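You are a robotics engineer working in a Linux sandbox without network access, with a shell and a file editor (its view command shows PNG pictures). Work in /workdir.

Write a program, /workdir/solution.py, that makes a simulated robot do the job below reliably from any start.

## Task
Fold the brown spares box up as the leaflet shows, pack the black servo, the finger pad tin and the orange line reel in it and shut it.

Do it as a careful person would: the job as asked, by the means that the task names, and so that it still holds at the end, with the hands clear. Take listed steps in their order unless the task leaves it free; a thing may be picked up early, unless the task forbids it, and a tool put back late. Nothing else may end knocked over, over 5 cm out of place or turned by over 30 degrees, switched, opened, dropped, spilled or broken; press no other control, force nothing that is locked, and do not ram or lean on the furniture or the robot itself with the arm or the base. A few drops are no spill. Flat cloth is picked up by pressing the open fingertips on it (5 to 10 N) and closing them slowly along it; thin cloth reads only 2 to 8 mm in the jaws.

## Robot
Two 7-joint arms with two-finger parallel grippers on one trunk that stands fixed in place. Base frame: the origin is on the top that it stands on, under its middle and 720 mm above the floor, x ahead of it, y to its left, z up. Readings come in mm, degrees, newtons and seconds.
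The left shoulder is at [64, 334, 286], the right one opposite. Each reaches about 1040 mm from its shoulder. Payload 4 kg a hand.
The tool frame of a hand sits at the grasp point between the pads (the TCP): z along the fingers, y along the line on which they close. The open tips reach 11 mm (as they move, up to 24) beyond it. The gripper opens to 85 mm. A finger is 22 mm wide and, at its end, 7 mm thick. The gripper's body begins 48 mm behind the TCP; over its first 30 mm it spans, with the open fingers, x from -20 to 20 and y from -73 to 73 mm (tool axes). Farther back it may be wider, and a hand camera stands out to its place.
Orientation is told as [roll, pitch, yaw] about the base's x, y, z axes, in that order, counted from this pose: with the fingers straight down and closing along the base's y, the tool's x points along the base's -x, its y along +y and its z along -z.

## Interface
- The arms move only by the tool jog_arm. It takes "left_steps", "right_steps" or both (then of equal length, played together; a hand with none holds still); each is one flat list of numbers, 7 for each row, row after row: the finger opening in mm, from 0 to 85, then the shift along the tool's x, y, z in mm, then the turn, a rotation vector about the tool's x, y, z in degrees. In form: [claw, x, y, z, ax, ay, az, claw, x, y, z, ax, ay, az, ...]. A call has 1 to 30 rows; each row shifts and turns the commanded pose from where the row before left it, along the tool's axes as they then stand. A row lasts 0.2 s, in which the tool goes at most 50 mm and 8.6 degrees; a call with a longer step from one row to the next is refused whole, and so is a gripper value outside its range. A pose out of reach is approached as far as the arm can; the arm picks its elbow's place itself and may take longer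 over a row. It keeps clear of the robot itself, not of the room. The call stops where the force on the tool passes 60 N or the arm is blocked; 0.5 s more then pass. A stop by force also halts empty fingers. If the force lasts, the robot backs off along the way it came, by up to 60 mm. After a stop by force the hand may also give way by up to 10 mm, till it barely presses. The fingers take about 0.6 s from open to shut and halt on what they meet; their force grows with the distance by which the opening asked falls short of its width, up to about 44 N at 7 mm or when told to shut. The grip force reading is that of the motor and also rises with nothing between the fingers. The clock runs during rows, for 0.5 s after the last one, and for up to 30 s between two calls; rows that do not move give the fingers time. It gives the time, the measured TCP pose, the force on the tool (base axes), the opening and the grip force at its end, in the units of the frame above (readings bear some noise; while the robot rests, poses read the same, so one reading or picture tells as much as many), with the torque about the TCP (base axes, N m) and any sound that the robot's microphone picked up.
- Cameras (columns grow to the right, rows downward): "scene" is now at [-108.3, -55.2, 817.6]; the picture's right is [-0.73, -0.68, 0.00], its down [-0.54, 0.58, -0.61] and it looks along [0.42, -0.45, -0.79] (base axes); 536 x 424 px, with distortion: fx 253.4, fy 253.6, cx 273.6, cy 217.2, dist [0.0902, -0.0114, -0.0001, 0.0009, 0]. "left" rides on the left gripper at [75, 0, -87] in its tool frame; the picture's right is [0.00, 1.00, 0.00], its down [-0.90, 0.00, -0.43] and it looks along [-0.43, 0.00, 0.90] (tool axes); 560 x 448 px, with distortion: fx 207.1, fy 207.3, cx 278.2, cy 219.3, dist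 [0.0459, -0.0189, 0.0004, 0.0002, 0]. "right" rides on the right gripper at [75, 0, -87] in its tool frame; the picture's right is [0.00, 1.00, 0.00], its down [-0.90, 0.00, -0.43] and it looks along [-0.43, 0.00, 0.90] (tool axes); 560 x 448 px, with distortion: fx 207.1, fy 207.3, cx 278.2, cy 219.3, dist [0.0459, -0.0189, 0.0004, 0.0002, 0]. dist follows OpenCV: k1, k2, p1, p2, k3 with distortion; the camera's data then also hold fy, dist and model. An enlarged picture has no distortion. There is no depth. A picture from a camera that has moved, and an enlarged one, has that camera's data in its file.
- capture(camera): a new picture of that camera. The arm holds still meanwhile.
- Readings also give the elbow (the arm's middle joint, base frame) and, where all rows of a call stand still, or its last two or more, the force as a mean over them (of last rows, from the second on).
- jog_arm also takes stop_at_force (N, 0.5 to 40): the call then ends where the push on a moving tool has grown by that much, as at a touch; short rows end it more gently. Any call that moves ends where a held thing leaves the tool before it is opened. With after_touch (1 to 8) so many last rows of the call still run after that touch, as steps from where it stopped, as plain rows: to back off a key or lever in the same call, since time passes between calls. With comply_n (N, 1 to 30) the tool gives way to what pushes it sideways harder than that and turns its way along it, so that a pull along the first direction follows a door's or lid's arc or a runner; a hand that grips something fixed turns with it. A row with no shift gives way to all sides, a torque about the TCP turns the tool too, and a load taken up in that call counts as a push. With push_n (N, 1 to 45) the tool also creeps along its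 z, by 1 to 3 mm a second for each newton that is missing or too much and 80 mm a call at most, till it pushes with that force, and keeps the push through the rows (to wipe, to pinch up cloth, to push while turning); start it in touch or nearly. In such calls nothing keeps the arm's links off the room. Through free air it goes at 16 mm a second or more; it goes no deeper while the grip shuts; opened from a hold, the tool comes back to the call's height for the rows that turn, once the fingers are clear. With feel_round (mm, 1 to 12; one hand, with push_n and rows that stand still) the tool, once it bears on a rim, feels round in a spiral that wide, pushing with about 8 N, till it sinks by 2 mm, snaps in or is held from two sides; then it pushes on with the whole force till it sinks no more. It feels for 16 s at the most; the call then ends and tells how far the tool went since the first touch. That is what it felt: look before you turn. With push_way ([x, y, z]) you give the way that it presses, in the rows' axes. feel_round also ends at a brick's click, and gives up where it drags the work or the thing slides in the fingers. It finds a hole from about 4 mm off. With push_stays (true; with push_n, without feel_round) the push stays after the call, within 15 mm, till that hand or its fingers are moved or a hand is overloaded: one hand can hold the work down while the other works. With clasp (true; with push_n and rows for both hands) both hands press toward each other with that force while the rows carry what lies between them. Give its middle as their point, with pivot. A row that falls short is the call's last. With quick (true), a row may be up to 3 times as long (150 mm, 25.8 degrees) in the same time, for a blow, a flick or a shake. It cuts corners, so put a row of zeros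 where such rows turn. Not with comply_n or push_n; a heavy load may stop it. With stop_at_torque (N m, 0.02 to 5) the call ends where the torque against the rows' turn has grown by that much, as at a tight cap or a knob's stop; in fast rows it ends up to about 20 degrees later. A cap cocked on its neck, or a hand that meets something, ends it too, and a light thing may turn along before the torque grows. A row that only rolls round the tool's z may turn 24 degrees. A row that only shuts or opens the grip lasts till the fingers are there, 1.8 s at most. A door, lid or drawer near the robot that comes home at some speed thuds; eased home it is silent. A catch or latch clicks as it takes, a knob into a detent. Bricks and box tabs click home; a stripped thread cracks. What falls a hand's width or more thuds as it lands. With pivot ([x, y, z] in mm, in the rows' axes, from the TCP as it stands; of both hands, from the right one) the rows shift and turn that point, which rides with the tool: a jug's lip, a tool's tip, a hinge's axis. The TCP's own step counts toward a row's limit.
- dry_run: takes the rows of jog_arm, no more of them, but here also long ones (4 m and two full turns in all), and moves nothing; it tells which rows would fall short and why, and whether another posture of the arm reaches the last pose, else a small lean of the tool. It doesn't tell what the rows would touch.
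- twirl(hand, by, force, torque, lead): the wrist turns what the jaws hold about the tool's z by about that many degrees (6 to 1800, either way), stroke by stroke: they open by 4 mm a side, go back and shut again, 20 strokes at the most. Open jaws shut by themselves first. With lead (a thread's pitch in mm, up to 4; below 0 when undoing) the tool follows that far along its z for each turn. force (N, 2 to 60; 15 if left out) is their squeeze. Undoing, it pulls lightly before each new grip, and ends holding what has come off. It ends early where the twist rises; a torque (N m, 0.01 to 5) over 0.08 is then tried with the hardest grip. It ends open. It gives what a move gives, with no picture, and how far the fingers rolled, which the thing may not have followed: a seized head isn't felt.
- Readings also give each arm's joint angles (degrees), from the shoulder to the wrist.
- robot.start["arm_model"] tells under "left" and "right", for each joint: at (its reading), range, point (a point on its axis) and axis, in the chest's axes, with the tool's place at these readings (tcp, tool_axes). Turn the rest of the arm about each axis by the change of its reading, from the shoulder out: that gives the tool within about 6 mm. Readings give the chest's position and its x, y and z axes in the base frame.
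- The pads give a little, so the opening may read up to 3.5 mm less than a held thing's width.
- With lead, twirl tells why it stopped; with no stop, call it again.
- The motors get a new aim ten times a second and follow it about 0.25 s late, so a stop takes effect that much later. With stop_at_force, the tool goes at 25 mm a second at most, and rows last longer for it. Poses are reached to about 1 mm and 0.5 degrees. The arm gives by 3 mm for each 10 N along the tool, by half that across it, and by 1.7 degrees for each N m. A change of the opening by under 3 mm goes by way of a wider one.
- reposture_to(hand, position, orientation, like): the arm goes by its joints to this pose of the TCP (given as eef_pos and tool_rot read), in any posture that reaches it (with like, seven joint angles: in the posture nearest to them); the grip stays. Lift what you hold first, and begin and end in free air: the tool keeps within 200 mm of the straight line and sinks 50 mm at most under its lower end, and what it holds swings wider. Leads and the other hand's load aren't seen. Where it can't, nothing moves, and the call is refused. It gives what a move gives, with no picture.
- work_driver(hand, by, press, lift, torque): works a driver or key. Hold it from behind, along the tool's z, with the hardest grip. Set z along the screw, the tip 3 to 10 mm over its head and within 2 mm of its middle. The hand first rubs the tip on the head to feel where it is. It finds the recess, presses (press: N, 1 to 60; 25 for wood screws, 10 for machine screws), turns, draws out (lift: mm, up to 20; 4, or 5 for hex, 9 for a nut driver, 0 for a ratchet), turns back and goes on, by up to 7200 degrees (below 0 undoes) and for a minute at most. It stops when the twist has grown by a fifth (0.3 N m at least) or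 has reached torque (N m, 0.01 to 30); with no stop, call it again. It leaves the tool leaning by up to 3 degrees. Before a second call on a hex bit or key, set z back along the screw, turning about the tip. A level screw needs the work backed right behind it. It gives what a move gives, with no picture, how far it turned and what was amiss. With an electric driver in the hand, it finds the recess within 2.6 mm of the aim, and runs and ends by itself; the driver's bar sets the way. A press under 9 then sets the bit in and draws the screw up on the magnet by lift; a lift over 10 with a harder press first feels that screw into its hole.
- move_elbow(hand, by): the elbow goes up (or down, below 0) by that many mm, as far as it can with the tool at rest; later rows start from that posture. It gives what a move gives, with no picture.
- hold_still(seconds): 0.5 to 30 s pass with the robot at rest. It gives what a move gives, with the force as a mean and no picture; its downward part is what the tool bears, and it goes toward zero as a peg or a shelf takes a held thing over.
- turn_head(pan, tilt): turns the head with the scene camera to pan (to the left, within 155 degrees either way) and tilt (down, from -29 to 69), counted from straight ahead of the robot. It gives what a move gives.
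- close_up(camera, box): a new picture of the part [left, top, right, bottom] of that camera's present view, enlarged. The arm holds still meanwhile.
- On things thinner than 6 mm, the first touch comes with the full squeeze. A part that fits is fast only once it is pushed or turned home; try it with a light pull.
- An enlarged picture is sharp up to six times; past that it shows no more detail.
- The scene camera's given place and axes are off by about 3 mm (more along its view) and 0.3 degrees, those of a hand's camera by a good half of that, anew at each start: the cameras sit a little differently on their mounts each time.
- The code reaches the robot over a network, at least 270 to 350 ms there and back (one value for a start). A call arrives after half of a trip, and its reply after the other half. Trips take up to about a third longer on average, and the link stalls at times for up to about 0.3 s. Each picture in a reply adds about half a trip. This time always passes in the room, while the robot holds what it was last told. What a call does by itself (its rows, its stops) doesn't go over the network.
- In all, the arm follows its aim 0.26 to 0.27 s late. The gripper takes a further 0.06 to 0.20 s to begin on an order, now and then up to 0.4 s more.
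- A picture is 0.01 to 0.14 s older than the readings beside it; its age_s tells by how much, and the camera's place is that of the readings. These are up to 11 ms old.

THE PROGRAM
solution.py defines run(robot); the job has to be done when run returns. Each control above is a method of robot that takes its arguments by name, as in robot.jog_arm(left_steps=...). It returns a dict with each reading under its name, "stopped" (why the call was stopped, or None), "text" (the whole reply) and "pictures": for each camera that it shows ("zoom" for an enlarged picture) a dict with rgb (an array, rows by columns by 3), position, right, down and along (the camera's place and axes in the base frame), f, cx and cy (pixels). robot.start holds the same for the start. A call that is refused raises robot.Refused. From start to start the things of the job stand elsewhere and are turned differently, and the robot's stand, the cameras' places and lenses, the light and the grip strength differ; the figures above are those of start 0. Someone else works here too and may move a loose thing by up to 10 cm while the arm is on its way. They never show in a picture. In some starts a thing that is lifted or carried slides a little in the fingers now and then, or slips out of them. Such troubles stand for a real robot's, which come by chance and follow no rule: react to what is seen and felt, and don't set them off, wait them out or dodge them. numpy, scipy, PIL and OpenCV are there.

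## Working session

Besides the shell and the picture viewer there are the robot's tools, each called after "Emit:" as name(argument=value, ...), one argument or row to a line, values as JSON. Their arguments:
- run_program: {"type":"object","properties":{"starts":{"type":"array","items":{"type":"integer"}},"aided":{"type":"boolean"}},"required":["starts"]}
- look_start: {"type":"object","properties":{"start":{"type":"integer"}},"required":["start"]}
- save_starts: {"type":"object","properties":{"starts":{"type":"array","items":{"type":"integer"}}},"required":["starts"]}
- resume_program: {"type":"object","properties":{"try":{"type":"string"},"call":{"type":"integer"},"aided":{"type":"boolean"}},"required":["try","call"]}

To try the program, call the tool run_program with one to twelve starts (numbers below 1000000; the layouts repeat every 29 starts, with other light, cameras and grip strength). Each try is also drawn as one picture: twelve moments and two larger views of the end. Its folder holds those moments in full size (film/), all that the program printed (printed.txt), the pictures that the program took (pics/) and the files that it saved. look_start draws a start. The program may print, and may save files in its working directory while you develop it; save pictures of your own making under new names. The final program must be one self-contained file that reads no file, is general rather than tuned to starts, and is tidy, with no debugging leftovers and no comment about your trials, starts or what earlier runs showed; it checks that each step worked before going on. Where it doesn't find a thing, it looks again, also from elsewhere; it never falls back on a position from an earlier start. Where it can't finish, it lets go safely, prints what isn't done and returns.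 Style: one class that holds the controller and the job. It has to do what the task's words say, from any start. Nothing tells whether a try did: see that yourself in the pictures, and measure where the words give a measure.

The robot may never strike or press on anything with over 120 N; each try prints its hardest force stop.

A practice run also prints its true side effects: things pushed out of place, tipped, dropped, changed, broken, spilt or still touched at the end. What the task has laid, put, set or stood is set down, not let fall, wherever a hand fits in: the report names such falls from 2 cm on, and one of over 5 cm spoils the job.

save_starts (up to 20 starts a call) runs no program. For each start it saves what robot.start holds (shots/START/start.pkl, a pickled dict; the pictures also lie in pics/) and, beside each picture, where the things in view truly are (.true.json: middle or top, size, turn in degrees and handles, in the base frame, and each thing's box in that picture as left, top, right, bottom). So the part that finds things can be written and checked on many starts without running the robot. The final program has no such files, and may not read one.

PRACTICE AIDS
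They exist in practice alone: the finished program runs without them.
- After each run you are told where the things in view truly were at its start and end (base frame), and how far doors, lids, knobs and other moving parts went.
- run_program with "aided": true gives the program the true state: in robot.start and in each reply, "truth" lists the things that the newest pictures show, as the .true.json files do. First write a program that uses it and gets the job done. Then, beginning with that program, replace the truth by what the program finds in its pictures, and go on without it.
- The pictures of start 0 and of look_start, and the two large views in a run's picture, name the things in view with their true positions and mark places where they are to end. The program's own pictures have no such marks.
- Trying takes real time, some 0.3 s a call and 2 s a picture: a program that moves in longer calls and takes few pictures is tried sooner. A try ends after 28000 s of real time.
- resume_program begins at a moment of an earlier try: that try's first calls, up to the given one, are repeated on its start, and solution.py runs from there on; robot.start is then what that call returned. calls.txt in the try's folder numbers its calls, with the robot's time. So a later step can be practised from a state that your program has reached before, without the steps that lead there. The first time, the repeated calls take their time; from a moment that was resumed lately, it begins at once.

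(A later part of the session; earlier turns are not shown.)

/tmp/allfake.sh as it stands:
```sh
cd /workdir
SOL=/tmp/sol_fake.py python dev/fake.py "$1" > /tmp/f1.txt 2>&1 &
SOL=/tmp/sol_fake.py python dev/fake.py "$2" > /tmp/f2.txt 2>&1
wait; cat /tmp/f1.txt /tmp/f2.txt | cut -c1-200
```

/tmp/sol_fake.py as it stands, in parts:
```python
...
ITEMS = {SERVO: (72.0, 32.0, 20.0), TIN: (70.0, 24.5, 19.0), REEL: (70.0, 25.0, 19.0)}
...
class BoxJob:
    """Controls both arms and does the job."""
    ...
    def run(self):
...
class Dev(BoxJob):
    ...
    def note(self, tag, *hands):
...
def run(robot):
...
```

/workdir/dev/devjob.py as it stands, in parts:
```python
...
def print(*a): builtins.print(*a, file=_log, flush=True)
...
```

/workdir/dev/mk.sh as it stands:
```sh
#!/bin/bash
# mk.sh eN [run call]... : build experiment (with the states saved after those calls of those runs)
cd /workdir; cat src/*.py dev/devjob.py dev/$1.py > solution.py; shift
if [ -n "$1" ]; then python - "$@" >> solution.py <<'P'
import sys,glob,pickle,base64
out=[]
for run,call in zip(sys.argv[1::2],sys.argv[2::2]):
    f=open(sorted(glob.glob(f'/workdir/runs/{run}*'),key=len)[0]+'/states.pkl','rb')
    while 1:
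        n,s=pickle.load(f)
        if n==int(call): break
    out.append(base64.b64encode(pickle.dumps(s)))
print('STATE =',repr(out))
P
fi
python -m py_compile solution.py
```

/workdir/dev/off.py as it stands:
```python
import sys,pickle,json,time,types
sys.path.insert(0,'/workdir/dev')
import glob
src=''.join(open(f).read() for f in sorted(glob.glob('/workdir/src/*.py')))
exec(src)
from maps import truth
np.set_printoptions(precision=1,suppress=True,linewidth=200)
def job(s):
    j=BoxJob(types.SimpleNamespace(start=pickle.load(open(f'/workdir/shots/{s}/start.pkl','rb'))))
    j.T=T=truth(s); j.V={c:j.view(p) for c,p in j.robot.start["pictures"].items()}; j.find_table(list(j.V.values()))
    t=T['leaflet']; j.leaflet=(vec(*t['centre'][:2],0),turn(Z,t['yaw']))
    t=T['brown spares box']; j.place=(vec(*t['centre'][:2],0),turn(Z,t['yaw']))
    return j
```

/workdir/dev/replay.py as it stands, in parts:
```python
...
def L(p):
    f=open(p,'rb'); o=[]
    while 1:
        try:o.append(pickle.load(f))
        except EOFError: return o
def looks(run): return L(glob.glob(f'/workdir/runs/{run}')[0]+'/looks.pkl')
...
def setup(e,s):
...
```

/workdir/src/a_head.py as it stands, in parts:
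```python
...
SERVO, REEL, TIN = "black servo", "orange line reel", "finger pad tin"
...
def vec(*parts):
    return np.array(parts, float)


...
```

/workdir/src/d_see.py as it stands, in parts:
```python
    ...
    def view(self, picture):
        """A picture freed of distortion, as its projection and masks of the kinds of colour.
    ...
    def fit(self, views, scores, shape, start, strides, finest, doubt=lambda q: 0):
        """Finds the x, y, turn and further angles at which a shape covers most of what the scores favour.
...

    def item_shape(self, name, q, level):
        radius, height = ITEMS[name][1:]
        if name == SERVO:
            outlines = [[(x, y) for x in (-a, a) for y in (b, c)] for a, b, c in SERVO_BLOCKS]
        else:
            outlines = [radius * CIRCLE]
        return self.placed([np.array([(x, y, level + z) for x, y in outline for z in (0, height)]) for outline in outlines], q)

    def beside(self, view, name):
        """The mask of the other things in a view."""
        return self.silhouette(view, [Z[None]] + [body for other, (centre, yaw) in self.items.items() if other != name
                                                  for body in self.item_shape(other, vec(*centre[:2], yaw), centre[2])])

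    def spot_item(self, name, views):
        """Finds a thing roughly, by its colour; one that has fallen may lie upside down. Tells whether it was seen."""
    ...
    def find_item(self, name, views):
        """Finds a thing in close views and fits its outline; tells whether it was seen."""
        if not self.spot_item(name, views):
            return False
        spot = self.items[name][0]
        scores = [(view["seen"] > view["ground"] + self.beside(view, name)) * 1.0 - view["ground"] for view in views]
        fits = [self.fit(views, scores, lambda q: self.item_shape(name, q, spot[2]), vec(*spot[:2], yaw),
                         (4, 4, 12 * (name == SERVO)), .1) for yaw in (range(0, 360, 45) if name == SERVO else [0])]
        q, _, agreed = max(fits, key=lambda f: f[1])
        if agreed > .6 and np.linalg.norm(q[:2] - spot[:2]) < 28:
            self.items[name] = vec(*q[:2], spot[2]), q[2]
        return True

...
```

```bash
cd /workdir; cat dev/devjob.py dev/fake.py dev/e21.py dev/replay.py dev/lg.sh
```

```text
import builtins, time, pickle, traceback, os
np.set_printoptions(precision=1, suppress=True, linewidth=220)
_log = open('log.txt', 'w')
def print(*a): builtins.print(*a, file=_log, flush=True)
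SHORT = lambda n: ''.join(w[0] for w in n.split()).upper() if ' ' in n else n
OVERRIDE = False; MOST_FAILS = 4


class Dev(BoxJob):
    def __init__(self, robot):
        self.T = {}; self.ncall = 0; self.npic = 0
        if 'STATE' in globals():
            import base64
            sts = [pickle.loads(base64.b64decode(s)) for s in STATE]
            self.which = which = int(np.argmin([sum(np.linalg.norm(s['aim'][h][0] - robot.start[h + '_eef_pos']) for h in HANDS) for s in sts]))
            self.__dict__.update(sts[which]); self.which = which; self.fails = 0; self.__dict__.setdefault('rolled', False); self.__dict__.setdefault('bumped', False); self.__dict__.setdefault('packed', set()); self.__dict__.setdefault('fallen', {}); self.__dict__.setdefault('barred', []); self.plan = None; self.robot = robot; self.reply = robot.start
            self.aim = {h: Aim(*x) for h, x in self.aim.items()}; self.steps, self.scores, self.shaped = {}, {}, (None, None); self.carrying = self.carrying and (*self.carrying[:2], Aim(*self.carrying[2]))
            self.npic = 0
        else:
            BoxJob.__init__(self, robot)
        self.fake = 'Fake' in str(type(robot)); self.cpu = time.process_time()
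        self.upd(robot.start)

    def state(self):
        return {k: ({h: tuple(x) for h, x in v.items()} if k == 'aim' else (*v[:2], tuple(v[2])) if k == 'carrying' and v else v) for k, v in self.__dict__.items() if k not in ('robot', 'reply', 'steps', 'scores', 'shaped', 'shots')}

    def upd(self, r):
        new = {t['name'].replace('brown spares box', '').strip() or 'box': t for t in r.get('truth', []) or []}
        self.T.update(new)
        if 'box' in new:
            b = new['box']; o = vec(*b['centre'][:2], 0); yaw = b['yaw']; t = new.get('lid flap')
            if 'inside' in new: o = vec(*new['inside']['top'][:2], 0) + 2 * turn(Z, yaw)[:, 1] * -1
            if t and 'lid' in self.T and 'back wall' in self.T and abs(self.T['lid']['now']) < 3 and abs(self.T['back wall']['now']) < 3:
                d = vec(*t['pivot']) - o; yaw += wrap(np.degrees(np.arctan2(d[1], d[0])) - 90 - yaw)
            self.tp = o, turn(Z, yaw)

    def call(self, name, **a):
        before = self.reply
        if not self.fake:
            with open('states.pkl', 'ab') as f: pickle.dump((self.ncall, self.state()), f)
        r = BoxJob.call(self, name, **a)
        keep = lambda d: {k: v for k, v in d.items() if k not in ('pictures', 'truth', 'arm_model')}
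        if name in ('jog_arm', 'move_elbow') and not self.fake:
            with open('calls.pkl', 'ab') as f: pickle.dump((name, a, keep(before), keep(r)), f)
        self.upd(r); self.ncall += 1
        if self.fake and 'left_steps' in a and hasattr(self, 'inside'): self.clicks = 2
        if name == 'capture':
            p = r['pictures'][a['camera']]
            self.shots = getattr(self, 'shots', [])[-7:] + [({**p, 'rgb': cv2.imencode('.png', p['rgb'])[1]}, keep(self.reply))]
        if r.get('stopped'): print(self.ncall, 'STOP', name, r['stopped'][:110])
        for k in r:
            if 'leant' in k or 'touch' in k or 'short by' in str(r[k]) and k != 'text': print(self.ncall, 'KEY', k, r[k])
        if name == 'move_elbow': print('  elbow', a['hand'], round(a['by']), before[a['hand'] + '_joint angles'][2], r[a['hand'] + '_joint angles'][2])
        return r

    def log_look(self, kind, n, state, *args):
        with open('looks.pkl', 'ab') as f: pickle.dump((self.ncall, kind, self.shots[-n:], state, args, dict(self.T), getattr(self, 'tp', None)), f)

    def truths(self):
        t = self.T['leaflet']; self.leaflet = (vec(*t['centre'][:2], 0), turn(Z, t['yaw']))
        self.place = self.tp
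        for n in ITEMS:
            if n in self.T: self.items[n] = (vec(*self.T[n]['centre'][:2], self.T[n]['foot_top_z'][0]), self.T[n]['yaw'])

    def survey(self):
        if self.fake:
            self.find_table([self.view(p) for p in self.robot.start['pictures'].values()]); self.truths()
            self.limber_up(); return
        BoxJob.survey(self)
        print(self.ncall, self.reply['time'], 'survey', self.as_slide(self.place), self.leaflet[0], {SHORT(n): v[0][:2] for n, v in self.items.items()})
        if 'leaflet' in self.T: print('   leaflet error', self.leaflet[0][:2] - self.T['leaflet']['centre'][:2], round(wrap(heading_of(self.leaflet[1]) - self.T['leaflet']['yaw']), 1))

    def look(self, *cameras):
        return [] if self.fake else BoxJob.look(self, *cameras)

    def find_box(self, cameras, earlier=()):
        if self.fake:
            self.guesses = self.guesses[:1]; self.angles = dict(self.guesses[0]); self.reply['time'] += .6 * len(cameras); return []
        was, n, state = self.as_slide(self.place), self.ncall, pickle.loads(pickle.dumps(self.state()))
        try:
            views = BoxJob.find_box(self, cameras, earlier)
        finally:
            self.log_look('box', len(cameras) + (self.ncall - n > len(cameras)), state, cameras)
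        s = f"{self.ncall} {self.reply['time']:.0f}   box {self.as_slide(self.place)} moved {self.travel(was, self.as_slide(self.place)):.1f}" + ' WIDE' * (self.ncall - n > len(cameras))
        if hasattr(self, 'tp'):
            e = (self.place[0] - self.tp[0]) @ self.tp[1]; a = wrap(heading_of(self.place[1]) - heading_of(self.tp[1]))
            off = {k: (round(v), round(self.T[k]['now'])) for k, v in self.angles.items() if k in self.T and abs(v - self.T[k]['now']) > 7}
            s += f" err {e[:2]} {a:.1f} " + ' '.join(f'{SHORT(k)}{v[0]}/{v[1]}' for k, v in off.items())
            if OVERRIDE and (np.linalg.norm(e) > 7 or abs(a) > 2.5): self.place = self.tp; s += ' OVERRIDDEN'
        else: s += ' ' + ' '.join(f'{SHORT(k)}{v:.0f}' for k, v in self.angles.items() if abs(v - state['angles'].get(k, 0)) > 3)
        print(s); return views

    def spot_item(self, name, views):
        return False if self.fake else BoxJob.spot_item(self, name, views)

    def find_item(self, name, views):
        if self.fake: return True
        state = pickle.loads(pickle.dumps(self.state())); ok = BoxJob.find_item(self, name, views); self.log_look('item', 1, state, name)
        s = f"{self.ncall} {self.reply['time']:.0f}   {name} " + (f"{self.items[name][0]} {self.items[name][1]:.0f}" if ok else 'NOT SEEN')
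        if ok and name in self.T: s += f" err {self.items[name][0][:2] - self.T[name]['centre'][:2]} {wrap(2 * (self.items[name][1] - self.T[name]['yaw'])) / 2 * (name == SERVO):.0f} tilt {self.T[name]['tilt']}"
        print(s); return ok

    def bring(self, goals):
        try: BoxJob.bring(self, goals)
        except Setback as e:
            if 'free way' in str(e):
                with open('brings.pkl', 'ab') as f: pickle.dump((self.state(), {h: tuple(g) for h, g in goals.items()}), f)
            raise

    def feel_edge(self, *a):
        return (np.zeros(3), 0) if self.fake else BoxJob.feel_edge(self, *a)

    def check_grip(self):
        if not self.fake: BoxJob.check_grip(self)

    def raise_elbows(self):
        if not self.fake: BoxJob.raise_elbows(self)

    def plan_work(self, now, done, effort):
        if self.fake and not done and os.path.exists('plan.pkl') and not getattr(self, 'fails', 0): plan = pickle.load(open('plan.pkl', 'rb'))
        else: plan = BoxJob.plan_work(self, now, done, effort)
        if self.fake and not done: pickle.dump(plan, open('plan.pkl', 'wb'))
        if len(done) == len(self.done): print(self.ncall, 'PLAN', *[f"{p[-1].round().astype(int).tolist()}{','.join(map(SHORT, n))}" for p, n in plan or []], f'cpu {time.process_time() - self.cpu:.0f}')
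        return plan

    def carry(self, name, spots, costs):
        print(self.ncall, f"{self.reply['time']:.0f} CARRY", name, self.items[name][0][:2], len(spots))
        ok = BoxJob.carry(self, name, spots, costs)
        if self.fake or not ok: print('   ->', ok and self.items[name][0][:2])
        return ok

    def slide(self, hand, p, R):
        print(self.ncall, f"{self.reply['time']:.0f} SLIDE", hand, len(p), 'at', (p[0] - self.place[0]) @ self.place[1], 'z', R[0][:, 2] @ self.place[1])
        return BoxJob.slide(self, hand, p, R)

    def take_up(self, name, *a):
        self.inside = 1; r = BoxJob.take_up(self, name, *a); hand, _, push, hold = r
        lean = lambda R: np.degrees(np.arcsin(-R[:2, 2])).round().astype(int).tolist()
        hd = lambda R: round(heading_of(R))
        print(self.ncall, f"{self.reply['time']:.0f} STEP", SHORT(name), round(self.rate_step(self.step_for(name, self.done), self.place)[0]), hand, 'at', push['p'][0, :2].round(), hd(push['R'][0]), lean(push['R'][0]), 'hold', hold['p'][0, :2].round(), hd(hold['R'][0]), lean(hold['R'][0]))
        return r

    def ang(self):
        now = {k: round(v['now']) for k, v in self.T.items() if 'now' in v}; was = getattr(self, 'was', {})
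        ch = {k: v for k, v in now.items() if abs(v - was.get(k, 0)) > (1 if 'lid' not in k else 0)}; self.was = {**was, **ch}
        return ' '.join(f"{SHORT(k)}{v}" for k, v in ch.items())

    def note(self, tag, *hands):
        if self.place is None or self.fake and 'setback' not in tag: return print(self.ncall, tag) if 'setback' in tag else None
        o, B = self.place; to, tB = getattr(self, 'tp', self.place)
        s = f"{self.reply['time']:.0f}   . {tag}:"
        for h in hands[:getattr(self, 'nh', 2)]:
            p, R = self.pose(h); tip = p + self.reach(np.clip(self.reply[h + '_gripper_width'], 0, 85)) * R[:, 2]
            s += f" {h[0]} tip{(tip - o) @ B} e{np.round((p - self.aim[h].p) @ B).astype(int)} F{np.round(self.force(h) @ B).astype(int)}"
            if self.aim[h].width: s += f" w{self.reply[h + '_gripper_width']}/{self.reply[h + '_grip_force']}"
        tilt = self.T.get('box', {}).get('tilt')
        print(self.ncall, s, '|', self.ang(), *(['| box', np.round((to - o) @ B)[:2], round(np.degrees(np.arcsin((B.T @ tB)[1, 0])), 1), tilt or ''] if np.linalg.norm(to - o) > 4 or abs((B.T @ tB)[1, 0]) > .025 or tilt else []), self.reply.get('heard') or '')

    @staticmethod
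    def reach(width):
        return np.sqrt(57.5 ** 2 - (width / 2 - 5.5) ** 2) - 33

    def attempt(self, action):
        def loud():
            try: action()
            except (Setback, self.robot.Refused):
                print('   in', ' < '.join(f.name for f in traceback.extract_tb(__import__('sys').exc_info()[2])[:1:-1])); self.fails = getattr(self, 'fails', 0) + (.4 if isinstance(__import__('sys').exc_info()[1], Lost) else 1); raise
        if getattr(self, 'fails', 0) >= MOST_FAILS and action == self.work: return 'too many setbacks'
        return BoxJob.attempt(self, loud)
"""kinematic fake robot for dry tests: python dev/fake.py START"""
import os; os.environ['OMP_NUM_THREADS']=os.environ['OPENBLAS_NUM_THREADS']='1'
import sys,pickle,json,os,copy,numpy as np
sys.path.insert(0,'/workdir/dev')
from maps import truth
from scipy.spatial.transform import Rotation as Rot
DOWN=np.diag([-1.,1,-1])
class Fake:
    class Refused(Exception): pass
    def __init__(s,n):
        s.start=pickle.load(open(f'/workdir/shots/{n}/start.pkl','rb')); T=truth(n); s.start['truth']=list(T.values()); s.r=dict(s.start); s.r.pop('truth'); s.job=None
    def jog_arm(s,**a):
        s.r=dict(s.r)
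        for h in ('left','right'):
            if h+'_steps' in a:
                rows=np.array(a[h+'_steps']).reshape(-1,7); assert len(rows)<=30
                p=np.array(s.r[h+'_eef_pos'],float); R=Rot.from_euler('xyz',s.r[h+'_tool_rot'],degrees=True).as_matrix()@DOWN
                for r in rows:
                    assert np.linalg.norm(r[1:4])<=50 and np.linalg.norm(r[4:])<=8.6 and 0<=r[0]<=85,r
                    p=p+R@r[1:4]; R=R@Rot.from_rotvec(np.radians(r[4:])).as_matrix()
                s.r[h+'_eef_pos']=list(p); s.r[h+'_tool_rot']=list(Rot.from_matrix(R@DOWN).as_euler('xyz',degrees=True)); s.r[h+'_gripper_width']=r[0]
        s.r['time']+=.9+.2*len(rows); return s.r
    def __getattr__(s,n): return lambda **a:s.r
if __name__=='__main__':
  os.environ['OMP_NUM_THREADS']='1'
  for n in eval(sys.argv[1]):
    os.makedirs(f'/tmp/fake{n}',exist_ok=True); os.chdir(f'/tmp/fake{n}'); g={}; exec(open(os.environ.get('SOL','/workdir/solution.py')).read(),g)
    F=Fake(n)
    if 'STATE' in g:
        import base64; st=pickle.loads(base64.b64decode(g['STATE'][0]))
        for h,(p,R,*_) in st['aim'].items():
            for d in (F.r,F.start): d[h+'_eef_pos']=list(p); d[h+'_tool_rot']=list(Rot.from_matrix(R@DOWN).as_euler('xyz',degrees=True))
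    print('==',n,end=' '); g['run'](F); sys.stdout.flush()
MOST_FAILS = 1


def run(robot):
    j = Dev(robot)
    try:
        j.run()
    except Exception:
        print(traceback.format_exc())
    print('END', j.reply['time'], 'cpu', round(time.process_time() - j.cpu), j.done[-1:], j.ang())
    builtins.print('end', j.reply['time'], j.done[-1:], 'setbacks', getattr(j, 'fails', 0))
"""offline replay of looks: L(path), setup(entry,start) -> job with .views; overlay(j,views,[(q,angles,colour)])"""
import os; os.environ['OMP_NUM_THREADS']=os.environ['OPENBLAS_NUM_THREADS']='1'
import sys; sys.path.insert(0,'/workdir/dev')
from off import *
SH=lambda n: ''.join(w[0] for w in n.split()).upper() if ' ' in n else n
def L(p):
    f=open(p,'rb'); o=[]
    while 1:
        try:o.append(pickle.load(f))
        except EOFError: return o
def looks(run): return L(glob.glob(f'/workdir/runs/{run}')[0]+'/looks.pkl')
_base={}
def setup(e,s):
    n,kind,shots,state,args,T,tp=e
    if s%29 not in _base: _base[s%29]=pickle.load(open(f'/workdir/shots/{s%29}/start.pkl','rb'))
    j=BoxJob(types.SimpleNamespace(start=_base[s%29])); j.__dict__.update({k:v for k,v in state.items() if k not in('radii',)}); j.aim={h:Aim(*x) for h,x in j.aim.items()}
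    j.views=[]; j.pics=[]
    for p,r in shots:
        j.reply=r; p={**p,'rgb':cv2.imdecode(p['rgb'],1)}; j.pics.append(p); j.views.append(j.crop(j.view(p)))
    j.T,j.tp=T,tp; j.true={k:v['now'] for k,v in T.items() if 'now' in v and k in PANELS}
    return j
def overlay(j,models,mask=False):
    out=[]
    for p,v in zip(j.pics,j.views):
        lens=np.array([(p['f'],0,p['cx']),(0,p.get('fy',p['f']),p['cy']),(0,0,1)])
        im=cv2.undistort(p['rgb'],lens,vec(*p.get('dist',(0,)*5)))[...,::-1].copy()
        if mask: im=(im*.45+np.stack([60*(v['card']==0),110*(v['card']<0),140*(v['card']>0)],-1)).astype(np.uint8)
        for q,angles,col in models:
            for name,(R,t) in j.panel_frames(angles).items():
                o=np.array([(x,y,1.5) for x,y in PANELS[name][3]]); o=np.concatenate([np.linspace(a,b,8) for a,b in zip(o,np.roll(o,-1,0))])
                u,w,d=j.project(v,j.placed([o@R.T+t-85*Y],q)[0]); ok=d>10
                if ok.sum()>1: cv2.polylines(im,[(16*np.c_[u,w][ok]).astype(np.int32)],False,col,1,cv2.LINE_AA,4)
        out.append(cv2.resize(im,(560,448)))
    return np.hstack(out)
#!/bin/bash
# lg.sh RUN [from] [to]: compact log
sed -e 's/ [lr] tip\[[^]]*\]//2; s/ \([lr]\) tip\[\([^]]*\)\]/ \1[\2]/g; s/  */ /g; s/\[ /[/g; s/ \]/]/g' /workdir/runs/$1/log.txt | grep -v '^ *elbow' | grep -v 'changed by as much as was asked' | awk -v a=${2:-0} -v b=${3:-9999} '{if ($1+0>0) n=$1+0; if (n>=a && n<=b) print}' | cut -c1-170
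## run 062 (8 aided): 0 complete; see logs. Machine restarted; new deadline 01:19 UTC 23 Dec
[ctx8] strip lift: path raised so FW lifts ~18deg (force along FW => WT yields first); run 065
```

```bash
cd /workdir; ls runs | tail -20; cat > /tmp/tin.py <<'E'
import sys; sys.path.insert(0,'/workdir/dev')
from replay import *
import glob,re
rows=[]
for d in sorted(glob.glob('/workdir/runs/06[25]*')):
    if not os.path.exists(d+'/looks.pkl'): continue
    s=int(re.findall(r'(\d+)$',d)[0]) if re.search(r'start|_s',d) else None
    for e in L(d+'/looks.pkl'):
        if e[1]=='item' and e[4][0]==TIN and TIN in e[5]:
            j=setup(e,s); j.fallen=getattr(j,'fallen',{})
            if not j.spot_item(TIN,j.views): print(d[-12:],e[0],'not seen'); continue
            spot=j.items[TIN][0]; t=np.array(e[5][TIN]['centre'][:2]); out=[np.linalg.norm(spot[:2]-t)]
            for top in (0,1):
              for gr in (0,1):
                sc=[]
                for v in j.views:
                    g=v['ground']|(v['green']&bool(gr))
                    sc.append((v['seen']>g+j.beside(v,TIN))*1.0-g)
                sh=lambda q:[b[1::2] if top else b for b in j.item_shape(TIN,q,spot[2])]
                q,_,ag=j.fit(j.views,sc,sh,vec(*spot[:2],0),(4,4,0),.1)
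                out+=[np.linalg.norm(q[:2]-t),ag*10]
            print(d[-12:],e[0],np.round(out,1),e[5][TIN]['tilt'])
E
python /tmp/tin.py
```

```text
061_start3
061_start9
062_start0
062_start13
062_start15
062_start22
062_start25
062_start26
062_start3
062_start9
063_start25
064_start9
065_start0
065_start1
065_start13
065_start22
065_start25
065_start26
065_start3
065_start9
s/062_start0 205 [ 2.8  0.5  9.8  0.7  9.8  1.1 10.   1.1 10. ] 0
s/062_start0 214 [3.  1.  9.4 1.  9.4 0.5 9.9 0.5 9.9] 0
/062_start13 28 [3.2 1.4 7.9 4.1 6.8 2.1 9.7 2.1 9.7] 0
/062_start22 86 [ 0.   3.2  9.7  3.2  9.7  1.4 10.   1.4 10. ] 0
/062_start22 95 [ 1.   2.7  9.9  2.7  9.9  1.1 10.   1.1 10. ] 0
/062_start25 17 [3.2 1.4 7.7 9.2 7.  1.1 9.9 1.1 9.9] 0
/062_start25 227 [2.2 1.  5.1 7.2 5.4 1.1 9.4 1.1 9.4] 180
/062_start25 236 [2.2 5.4 5.5 5.4 5.4 1.5 9.5 1.5 9.5] 179
/062_start25 276 [ 2.2  9.5  6.3 10.4  6.4  1.1  9.9  1.1  9.9] 179
/062_start25 285 [3.6 0.7 8.1 0.7 8.1 2.1 9.9 2.1 9.9] 180
/062_start26 31 [3.6 3.2 7.  3.4 7.1 3.2 9.8 3.2 9.8] 0
/062_start26 41 [10.3  0.   6.7  2.9  6.8  3.9  9.5  3.9  9.5] 0
s/062_start3 6 [ 1.   0.5  9.3  0.5  9.3  0.5 10.   0.5 10. ] 0
s/062_start3 16 [2.2 1.6 9.8 1.4 9.6 2.1 9.9 2.1 9.9] 0
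s/062_start3 272 [2.2 1.6 9.7 0.7 9.4 1.6 9.9 1.6 9.9] 0
s/062_start3 282 [ 3.2  1.6  9.3  1.6  9.3  1.5 10.   1.5 10. ] 0
s/062_start9 189 [2.2 1.6 8.5 1.6 8.4 1.8 9.9 1.8 9.9] 0
s/062_start9 199 [2.2 1.5 8.1 1.8 8.1 1.6 9.9 1.6 9.9] 0
s/065_start0 225 [ 2.8  0.7  9.8  0.7  9.8  0.7 10.   0.7 10. ] 0
s/065_start0 235 [ 1.   1.1  9.5  1.1  9.5  0.5 10.   0.5 10. ] 0
s/065_start1 22 [2.  0.7 6.4 4.3 6.3 3.2 9.1 3.2 9.1] 0
s/065_start1 255 [15.  20.9  8.  20.9  8.   3.6  9.2  3.6  9.2] 0
s/065_start1 260 not seen
s/065_start1 265 [15.  19.6  8.2 19.6  8.2  3.2  9.3  3.2  9.2] 0
s/065_start1 271 not seen
s/065_start1 276 [13.  10.6  9.6 10.6  9.6  3.2  9.2  3.2  9.1] 0
s/065_start1 288 [ 8.1  6.   7.6  8.5  7.1 10.5  7.7  2.5  9.2] 0
s/065_start1 302 [13.  10.5  9.7 10.5  9.7  3.2  9.5  3.2  9.5] 0
s/065_start1 308 [8.1 6.4 6.7 9.6 7.1 2.8 9.2 2.8 9.2] 0
s/065_start1 322 [13.  11.   9.8 11.   9.7  3.2  9.3  3.2  9.2] 0
s/065_start1 336 [15.  20.9  8.  20.9  8.   3.2  9.3  3.2  9.3] 0
s/065_start1 349 [13.  11.6  9.7 11.6  9.7  3.2  8.9  2.7  9.1] 0
s/065_start1 364 [13.  11.   9.8 11.   9.7  3.2  9.3  3.2  9.3] 0
s/065_start1 378 [15.  20.9  8.  20.9  7.9  3.6  9.1  3.6  9. ] 0
s/065_start1 383 not seen
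s/065_start1 388 [15.  20.7  8.3 20.7  8.3  3.2  9.2  3.2  9.2] 0
s/065_start1 400 [13.  11.2  9.9 11.2  9.9  3.2  9.3  3.2  9.3] 0
s/065_start1 415 [13.  11.6  9.9 11.6  9.8  2.7  9.2  2.7  9.2] 0
s/065_start1 429 [15.  20.2  8.2 20.2  8.2  3.4  9.   3.4  9. ] 0
s/065_start1 439 [13.  11.2  9.8 11.2  9.8  3.4  9.2  3.4  9.2] 0
s/065_start1 454 [13.  11.1  9.8 11.1  9.8  3.5  9.   3.5  9. ] 0
/065_start13 27 [3.2 1.8 8.1 2.5 6.7 1.8 9.8 1.8 9.8] 0
/065_start13 39 [ 4.2  7.6 -0.9  7.6 -1.3  3.2  0.5  3.2 -0.1] 0
/065_start13 339 [3.2 5.5 2.9 5.5 2.4 4.1 4.2 4.1 3.7] 0
/065_start13 353 [1.4 1.4 8.4 1.4 8.4 1.4 9.8 1.4 9.8] 0
/065_start22 320 [ 0.   1.1  7.2  9.1  6.5  1.  10.   1.  10. ] 0
/065_start22 330 [ 1.4  8.9  7.1  8.9  7.1  1.8 10.   1.8 10. ] 0
/065_start25 18 [1.4 1.4 7.4 9.6 6.8 1.1 9.9 1.1 9.9] 0
/065_start25 28 [ 0.   0.   6.4 10.5  6.3  0.7  9.8  0.7  9.8] 0
/065_start26 32 [3.6 2.5 7.  4.3 7.1 2.9 9.9 2.9 9.9] 0
/065_start26 43 [ 5.   3.8  0.8  6.  -1.7  3.5  2.4  3.5 -0.5] 0
/065_start26 259 [4.1 2.7 9.2 2.5 9.1 2.5 9.6 2.5 9.6] 0
/065_start26 270 [2.2 2.1 9.1 2.1 9.1 2.5 9.9 2.5 9.9] 0
s/065_start3 6 [3.  2.2 7.4 2.2 7.4 3.6 9.9 3.6 9.9] 0
s/065_start3 17 [7.1 2.5 7.1 2.5 7.1 1.6 9.8 1.6 9.8] 0
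s/065_start3 266 [5.1 4.6 7.3 4.6 7.3 1.6 9.9 1.6 9.9] 0
s/065_start3 278 [3.  2.5 7.5 2.5 7.5 2.5 9.9 2.5 9.9] 0
s/065_start9 110 [2.2 1.5 7.1 4.5 6.9 2.1 9.8 2.1 9.8] 0
s/065_start9 121 [2.2 1.4 6.4 4.5 6.5 2.5 9.5 2.5 9.5] 0
```

```bash
cd /workdir; python - <<'E'
import sys; sys.path.insert(0,'dev'); from ed import sub
sub('src/d_see.py','''    def item_shape(self, name, q, level):
        radius, height = ITEMS[name][1:]
''','''    def item_shape(self, name, q, level):
        """A thing as convex bodies; of the tin only its top, as its side mirrors the table."""
        radius, height = ITEMS[name][1:]
        heights = (height,) if name == TIN else (0, height)
''','for x, y in outline for z in (0, height)])','for x, y in outline for z in heights])',
'''        scores = [(view["seen"] > view["ground"] + self.beside(view, name)) * 1.0 - view["ground"] for view in views]
''','''        grounds = [view["ground"] | view["green"] & (name == TIN) for view in views]
        scores = [(view["seen"] > ground + self.beside(view, name)) * 1.0 - ground for view, ground in zip(views, grounds)]
''')
E
cat > dev/final.sh <<'E'
#!/bin/bash
# tidy build -> solution.py
cd /workdir; (cat src/*.py | grep -v '^ *self\.note(' ; printf '\n\ndef run(robot):\n    BoxJob(robot).run()\n') > solution.py; python -m py_compile solution.py; grep -c . solution.py
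E
bash dev/mk.sh e21; cp solution.py /tmp/sol_fake.py; rm -f /tmp/fake*/plan.pkl; (timeout 570 bash /tmp/allfake.sh "[0,1,3,9,13,22]" "[25,26,15,2,4,6]")
```

```text
== 0 end 518.2000000000004 ['lid'] setbacks 0
== 1 end 547.1000000000007 ['lid'] setbacks 0
== 3 end 177.0999999999999 ['left side'] setbacks 1
== 9 end 592.1000000000007 ['lid'] setbacks 0
== 13 end 611.2000000000008 ['lid'] setbacks 0
== 22 end 501.5000000000006 ['lid'] setbacks 0
== 25 end 634.2000000000007 ['lid'] setbacks 0
== 26 end 552.4000000000007 ['lid'] setbacks 0
== 15 end 571.3000000000009 ['lid'] setbacks 0
== 2 end 552.6000000000008 ['lid'] setbacks 0
== 4 end 541.8000000000006 ['lid'] setbacks 0
== 6 end 533.5000000000007 ['lid'] setbacks 0
```

```bash
cd /workdir; cut -c1-200 /tmp/fake3/log.txt | tail -22; (bash /tmp/allfake.sh "[5,7,8,10,11,12,14,16,17]" "[18,19,20,21,23,24,27,28]" > /tmp/allf.txt 2>&1 &)
```

```text
1 PLAN [212, 209, -5]LS [167, 60, 8]RS,RFE,RBE [325, -125, 54]LFE,LBE,FW,RLW,LLW,LF,BW [321, -127, 16]lid cpu 22
1 3 CARRY finger pad tin [261. -74.] 56
   -> [550. 560.]
15 36 CARRY orange line reel [399. -44.] 50
   -> [490. 650.]
28 65 SLIDE left 5 at [ 7.9 57.5 29.5] z [-0.3  0.1 -0.9]
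37 87 STEP LS 25 right at [-164.    0.] 180 [-1, 0] hold [77.  8.] -2 [11, 18]
41 102 CARRY black servo [ 169. -198.] 53
   -> [280. 620.]
57 141 SLIDE right 5 at [-91.5  45.   50.2] z [ 0.  0. -1.]
65 158 SLIDE right 2 at [-91.5  42.4  47.4] z [-0.  -0.5 -0.9]
   in slide_to
72 170   . setback: the blank could not be slid to where both hands reach it: |  | box [ 60. 175.] -9.0  
Not finished, as too many setbacks. Not folded: right side, right front ear, left front ear, right back ear, left back ear, front wall, right lid wing, left lid wing, lid flap, back wall, lid. Not pac
END 177.0999999999999 cpu 24 ['left side'] 
```

```bash
cd /workdir; bash dev/mk.sh e20
```

```text
(no output)
```

Emit:
run_program(
  starts=[9,22,25,3,1,13,2,4,6,15,10,17],
  aided=true,
)

```text
start 9: the program ran to its end; ended at 767 s after 331 calls; force stops 0; side effects: none; picture: runs/066_start9/film.png
truly, at the start (base frame, mm): brown spares box middle [156.0, 147.0, 2.0], turned 4.0 degrees; black servo middle [157.0, -128.0, 10.0], turned 74.0 degrees; brown spares box inside top [156.0, 148.0, 3.0], turned 4.0 degrees; finger pad tin middle [223.0, -304.0, 10.0], turned 34.0 degrees; orange line reel middle [295.0, -130.0, 10.0], turned -84.0 degrees; leaflet middle [506.0, 189.0, 133.0], turned -93.0 degrees; brown spares box right front ear middle [280.0, 32.0, 2.0], turned to -0.0 degrees (shut 90.0, open 0.0); brown spares box right side middle [272.0, 154.0, 2.0], turned to 0.0 degrees (shut 90.0, open 0.0); brown spares box front wall middle [164.0, 26.0, 2.0], turned to -0.0 degrees (shut 90.0, open 0.0); brown spares box wall top middle [166.0, -2.0, 2.0], turned to -0.0 degrees (shut 90.0, open 0.0); brown spares box inner wall middle [167.0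, -30.0, 2.0], turned to 0.0 degrees (shut 90.0, open 0.0); brown spares box right back ear middle [264.0, 274.0, 2.0], turned to 0.0 degrees (shut 90.0, open 0.0); brown spares box back wall middle [149.0, 268.0, 2.0], turned to -0.0 degrees (shut 90.0, open 0.0); brown spares box left front ear middle [48.0, 17.0, 2.0], turned to -0.0 degrees (shut 90.0, open 0.0); brown spares box left side middle [40.0, 139.0, 2.0], turned to 0.0 degrees (shut 90.0, open 0.0)
truly, at the end (base frame, mm): brown spares box middle [385.0, -222.0, 2.0], turned 43.0 degrees; brown spares box inside top [383.0, -221.0, 3.0], turned 43.0 degrees; brown spares box wall top middle [448.0, -291.0, 51.0], turned to 89.1 degrees (shut 90.0, open 0.0); leaflet middle [506.0, 189.0, 133.0], turned -93.0 degrees; brown spares box left side middle [317.0, -284.0, 26.0], turned to 89.5 degrees (shut 90.0, open 0.0); brown spares box front wall middle [450.0, -293.0, 26.0], turned to 89.4 degrees (shut 90.0, open 0.0); brown spares box left lid wing middle [320.0, -276.0, 29.0], turned to 98.0 degrees (shut 90.0, open 0.0); brown spares box inner wall middle [446.0, -288.0, 27.0], turned to 90.0 degrees (shut 90.0, open 0.0); brown spares box lid flap middle [443.0, -285.0, 25.0], turned to 85.7 degrees (shut 90.0, open 0.0); brown spares box lid middle [380.0, -217.0, 48.0], turned to 94.0 degrees (shut 90.0, open 0.0); brown spares box left back ear middle [274.0, -197.0, 26.0], turned to 89.5 degrees (shut 90.0, open 0.0); brown spares box right lid wing middle [444.0, -161.0, 29.0], turned to 96.1 degrees (shut 90.0, open 0.0); brown spares box right side middle [452.0, -160.0, 26.0], turned to 89.5 degrees (shut 90.0, open 0.0); brown spares box back wall middle [318.0, -150.0, 26.0], turned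 to 87.6 degrees (shut 90.0, open 0.0)
truly, parts that move: brown spares box right front ear turns from 90 (shut) to 0 (open) degrees: -0 at the start, -77.7 to 153.4 on the way, 89.6 at the end; brown spares box right side turns from 90 (shut) to 0 (open) degrees: 0 at the start, 0 to 161 on the way, 89.5 at the end; brown spares box front wall turns from 90 (shut) to 0 (open) degrees: -0 at the start, -0.1 to 90.8 on the way, 89.4 at the end; brown spares box wall top turns from 90 (shut) to 0 (open) degrees: -0 at the start, -0 to 96.9 on the way, 89.1 at the end; brown spares box inner wall turns from 90 (shut) to 0 (open) degrees: 0 at the start, 0 to 108.4 on the way, 90 at the end; brown spares box right back ear turns from 90 (shut) to 0 (open) degrees: 0 at the start, -77.7 to 156.5 on the way, 89.5 at the end; brown spares box back wall turns from 90 (shut) to 0 (open) degrees: -0 at the start, -0.2 to 90.5 on the way, 87.6 at the end; brown spares box left front ear turns from 90 (shut) to 0 (open) degrees: -0 at the start, -78.6 to 153.6 on the way, 89.6 at the end
end 766.9 ['lid'] setbacks 0

start 22: the program ran to its end; ended at 695 s after 301 calls; force stops 0; side effects: none; picture: runs/066_start22/film.png
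truly, at the start (base frame, mm): brown spares box middle [302.0, -366.0, 2.0], turned 64.0 degrees; black servo middle [438.0, -623.0, 10.0], turned 22.0 degrees; brown spares box inside top [300.0, -366.0, 3.0], turned 64.0 degrees; finger pad tin middle [540.0, -514.0, 10.0], turned -79.0 degrees; orange line reel middle [651.0, -454.0, 10.0], turned 101.0 degrees; brown spares box right front ear middle [463.0, -317.0, 2.0], turned to -0.0 degrees (shut 90.0, open 0.0); leaflet middle [569.0, -141.0, 133.0], turned -48.0 degrees; brown spares box wall top middle [436.0, -433.0, 2.0], turned to -0.0 degrees (shut 90.0, open 0.0); brown spares box inner wall middle [460.0, -445.0, 2.0], turned to 0.0 degrees (shut 90.0, open 0.0); brown spares box front wall middle [411.0, -420.0, 2.0], turned to -0.0 degrees (shut 90.0, open 0.0); brown spares box right side middle [354.0, -262.0, 2.0], turned to 0.0 degrees (shut 90.0, open 0.0); brown spares box left front ear middle [360.0, -525.0, 2.0], turned to -0.0 degrees (shut 90.0, open 0.0); brown spares box left side middle [250.0, -470.0, 2.0], turned to 0.0 degrees (shut 90.0, open 0.0); brown spares box right back ear middle [245.0, -209.0, 2.0], turned to 0.0 degrees (shut 90.0, open 0.0); brown spares box back wall middle [193.0, -312.0, 2.0], turned to -0.0 degrees (shut 90.0, open 0.0); tape roll middle [330.0, 259.0, 562.0], turned -45.0 degrees
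truly, at the end (base frame, mm): brown spares box middle [246.0, -378.0, 2.0], turned 11.0 degrees; brown spares box wall top middle [264.0, -470.0, 51.0], turned to 86.2 degrees (shut 90.0, open 0.0); brown spares box front wall middle [264.0, -474.0, 26.0], turned to 89.4 degrees (shut 90.0, open 0.0); brown spares box inner wall middle [263.0, -467.0, 27.0], turned to 93.0 degrees (shut 90.0, open 0.0); brown spares box back wall middle [227.0, -283.0, 26.0], turned to 87.5 degrees (shut 90.0, open 0.0); brown spares box left back ear middle [165.0, -299.0, 26.0], turned to 89.5 degrees (shut 90.0, open 0.0); brown spares box lid middle [244.0, -372.0, 49.0], turned to 93.3 degrees (shut 90.0, open 0.0); brown spares box left side middle [156.0, -396.0, 26.0], turned to 89.4 degrees (shut 90.0, open 0.0); brown spares box left lid wing middle [163.0, -390.0, 30.0], turned to 100.6 degrees (shut 90.0, open 0.0); leaflet middle [569.0, -141.0, 133.0], turned -48.0 degrees; brown spares box right side middle [336.0, -361.0, 26.0], turned to 89.4 degrees (shut 90.0, open 0.0)
truly, parts that move: brown spares box right front ear turns from 90 (shut) to 0 (open) degrees: -0 at the start, -77.6 to 152 on the way, 89.6 at the end; brown spares box wall top turns from 90 (shut) to 0 (open) degrees: -0 at the start, -0 to 92.1 on the way, 86.2 at the end; brown spares box inner wall turns from 90 (shut) to 0 (open) degrees: 0 at the start, 0 to 109 on the way, 93 at the end; brown spares box front wall turns from 90 (shut) to 0 (open) degrees: -0 at the start, -0.1 to 90.8 on the way, 89.4 at the end; brown spares box right side turns from 90 (shut) to 0 (open) degrees: 0 at the start, 0 to 160.9 on the way, 89.4 at the end; brown spares box left front ear turns from 90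 (shut) to 0 (open) degrees: -0 at the start, -77.4 to 149.8 on the way, 89.6 at the end; brown spares box left side turns from 90 (shut) to 0 (open) degrees: 0 at the start, 0 to 160.9 on the way, 89.4 at the end; brown spares box right back ear turns from 90 (shut) to 0 (open) degrees: 0 at the start, -77.5 to 152.4 on the way, 89.4 at the end
end 694.4 ['lid'] setbacks 0.4

start 25: the program ran to its end; ended at 763 s after 328 calls; force stops 0; side effects: none; picture: runs/066_start25/film.png
truly, at the start (base frame, mm): brown spares box middle [54.0, -174.0, 2.0], turned -1.0 degrees; black servo middle [-1.0, -428.0, 10.0], turned -11.0 degrees; brown spares box inside top [54.0, -172.0, 3.0], turned -1.0 degrees; finger pad tin middle [203.0, -419.0, 10.0], turned 81.0 degrees; orange line reel middle [311.0, -499.0, 10.0], turned 159.0 degrees; leaflet middle [422.0, -210.0, 133.0], turned -89.0 degrees; tape roll middle [566.0, 200.0, 562.0], turned -90.0 degrees; brown spares box right front ear middle [168.0, -298.0, 2.0], turned to -0.0 degrees (shut 90.0, open 0.0); brown spares box right back ear middle [171.0, -55.0, 2.0], turned to 0.0 degrees (shut 90.0, open 0.0)
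truly, at the end (base frame, mm): brown spares box middle [210.0, -194.0, 2.0], turned -1.0 degrees; brown spares box wall top middle [208.0, -288.0, 51.0], turned to 85.1 degrees (shut 90.0, open 0.0); brown spares box front wall middle [208.0, -291.0, 26.0], turned to 89.4 degrees (shut 90.0, open 0.0); brown spares box inner wall middle [208.0, -284.0, 27.0], turned to 94.0 degrees (shut 90.0, open 0.0); brown spares box lid flap middle [208.0, -279.0, 29.0], turned to 86.8 degrees (shut 90.0, open 0.0); leaflet middle [422.0, -210.0, 133.0], turned -89.0 degrees; brown spares box right side middle [302.0, -196.0, 26.0], turned to 89.6 degrees (shut 90.0, open 0.0); brown spares box back wall middle [212.0, -97.0, 26.0], turned to 87.5 degrees (shut 90.0, open 0.0); brown spares box lid middle [210.0, -187.0, 50.0], turned to 92.8 degrees (shut 90.0, open 0.0)
truly, parts that move: brown spares box right front ear turns from 90 (shut) to 0 (open) degrees: -0 at the start, -78.3 to 156.3 on the way, 89.6 at the end; brown spares box right back ear turns from 90 (shut) to 0 (open) degrees: 0 at the start, -78.3 to 154.1 on the way, 89.4 at the end; brown spares box inner wall turns from 90 (shut) to 0 (open) degrees: 0 at the start, 0 to 109.4 on the way, 94 at the end; brown spares box wall top turns from 90 (shut) to 0 (open) degrees: -0 at the start, -0 to 96.7 on the way, 85.1 at the end; brown spares box front wall turns from 90 (shut) to 0 (open) degrees: -0 at the start, -0 to 90.8 on the way, 89.4 at the end; brown spares box left front ear turns from 90 (shut) to 0 (open) degrees: -0 at the start, -78 to 150.7 on the way, 89.6 at the end; brown spares box left side turns from 90 (shut) to 0 (open) degrees: 0 at the start, 0 to 161.1 on the way, 89.3 at the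 end; brown spares box right side turns from 90 (shut) to 0 (open) degrees: 0 at the start, -0.1 to 161.2 on the way, 89.6 at the end
end 763.1 ['lid'] setbacks 0

start 3: the program ran to its end; ended at 1123 s after 440 calls; force stops 0; side effects: none; picture: runs/066_start3/film.png
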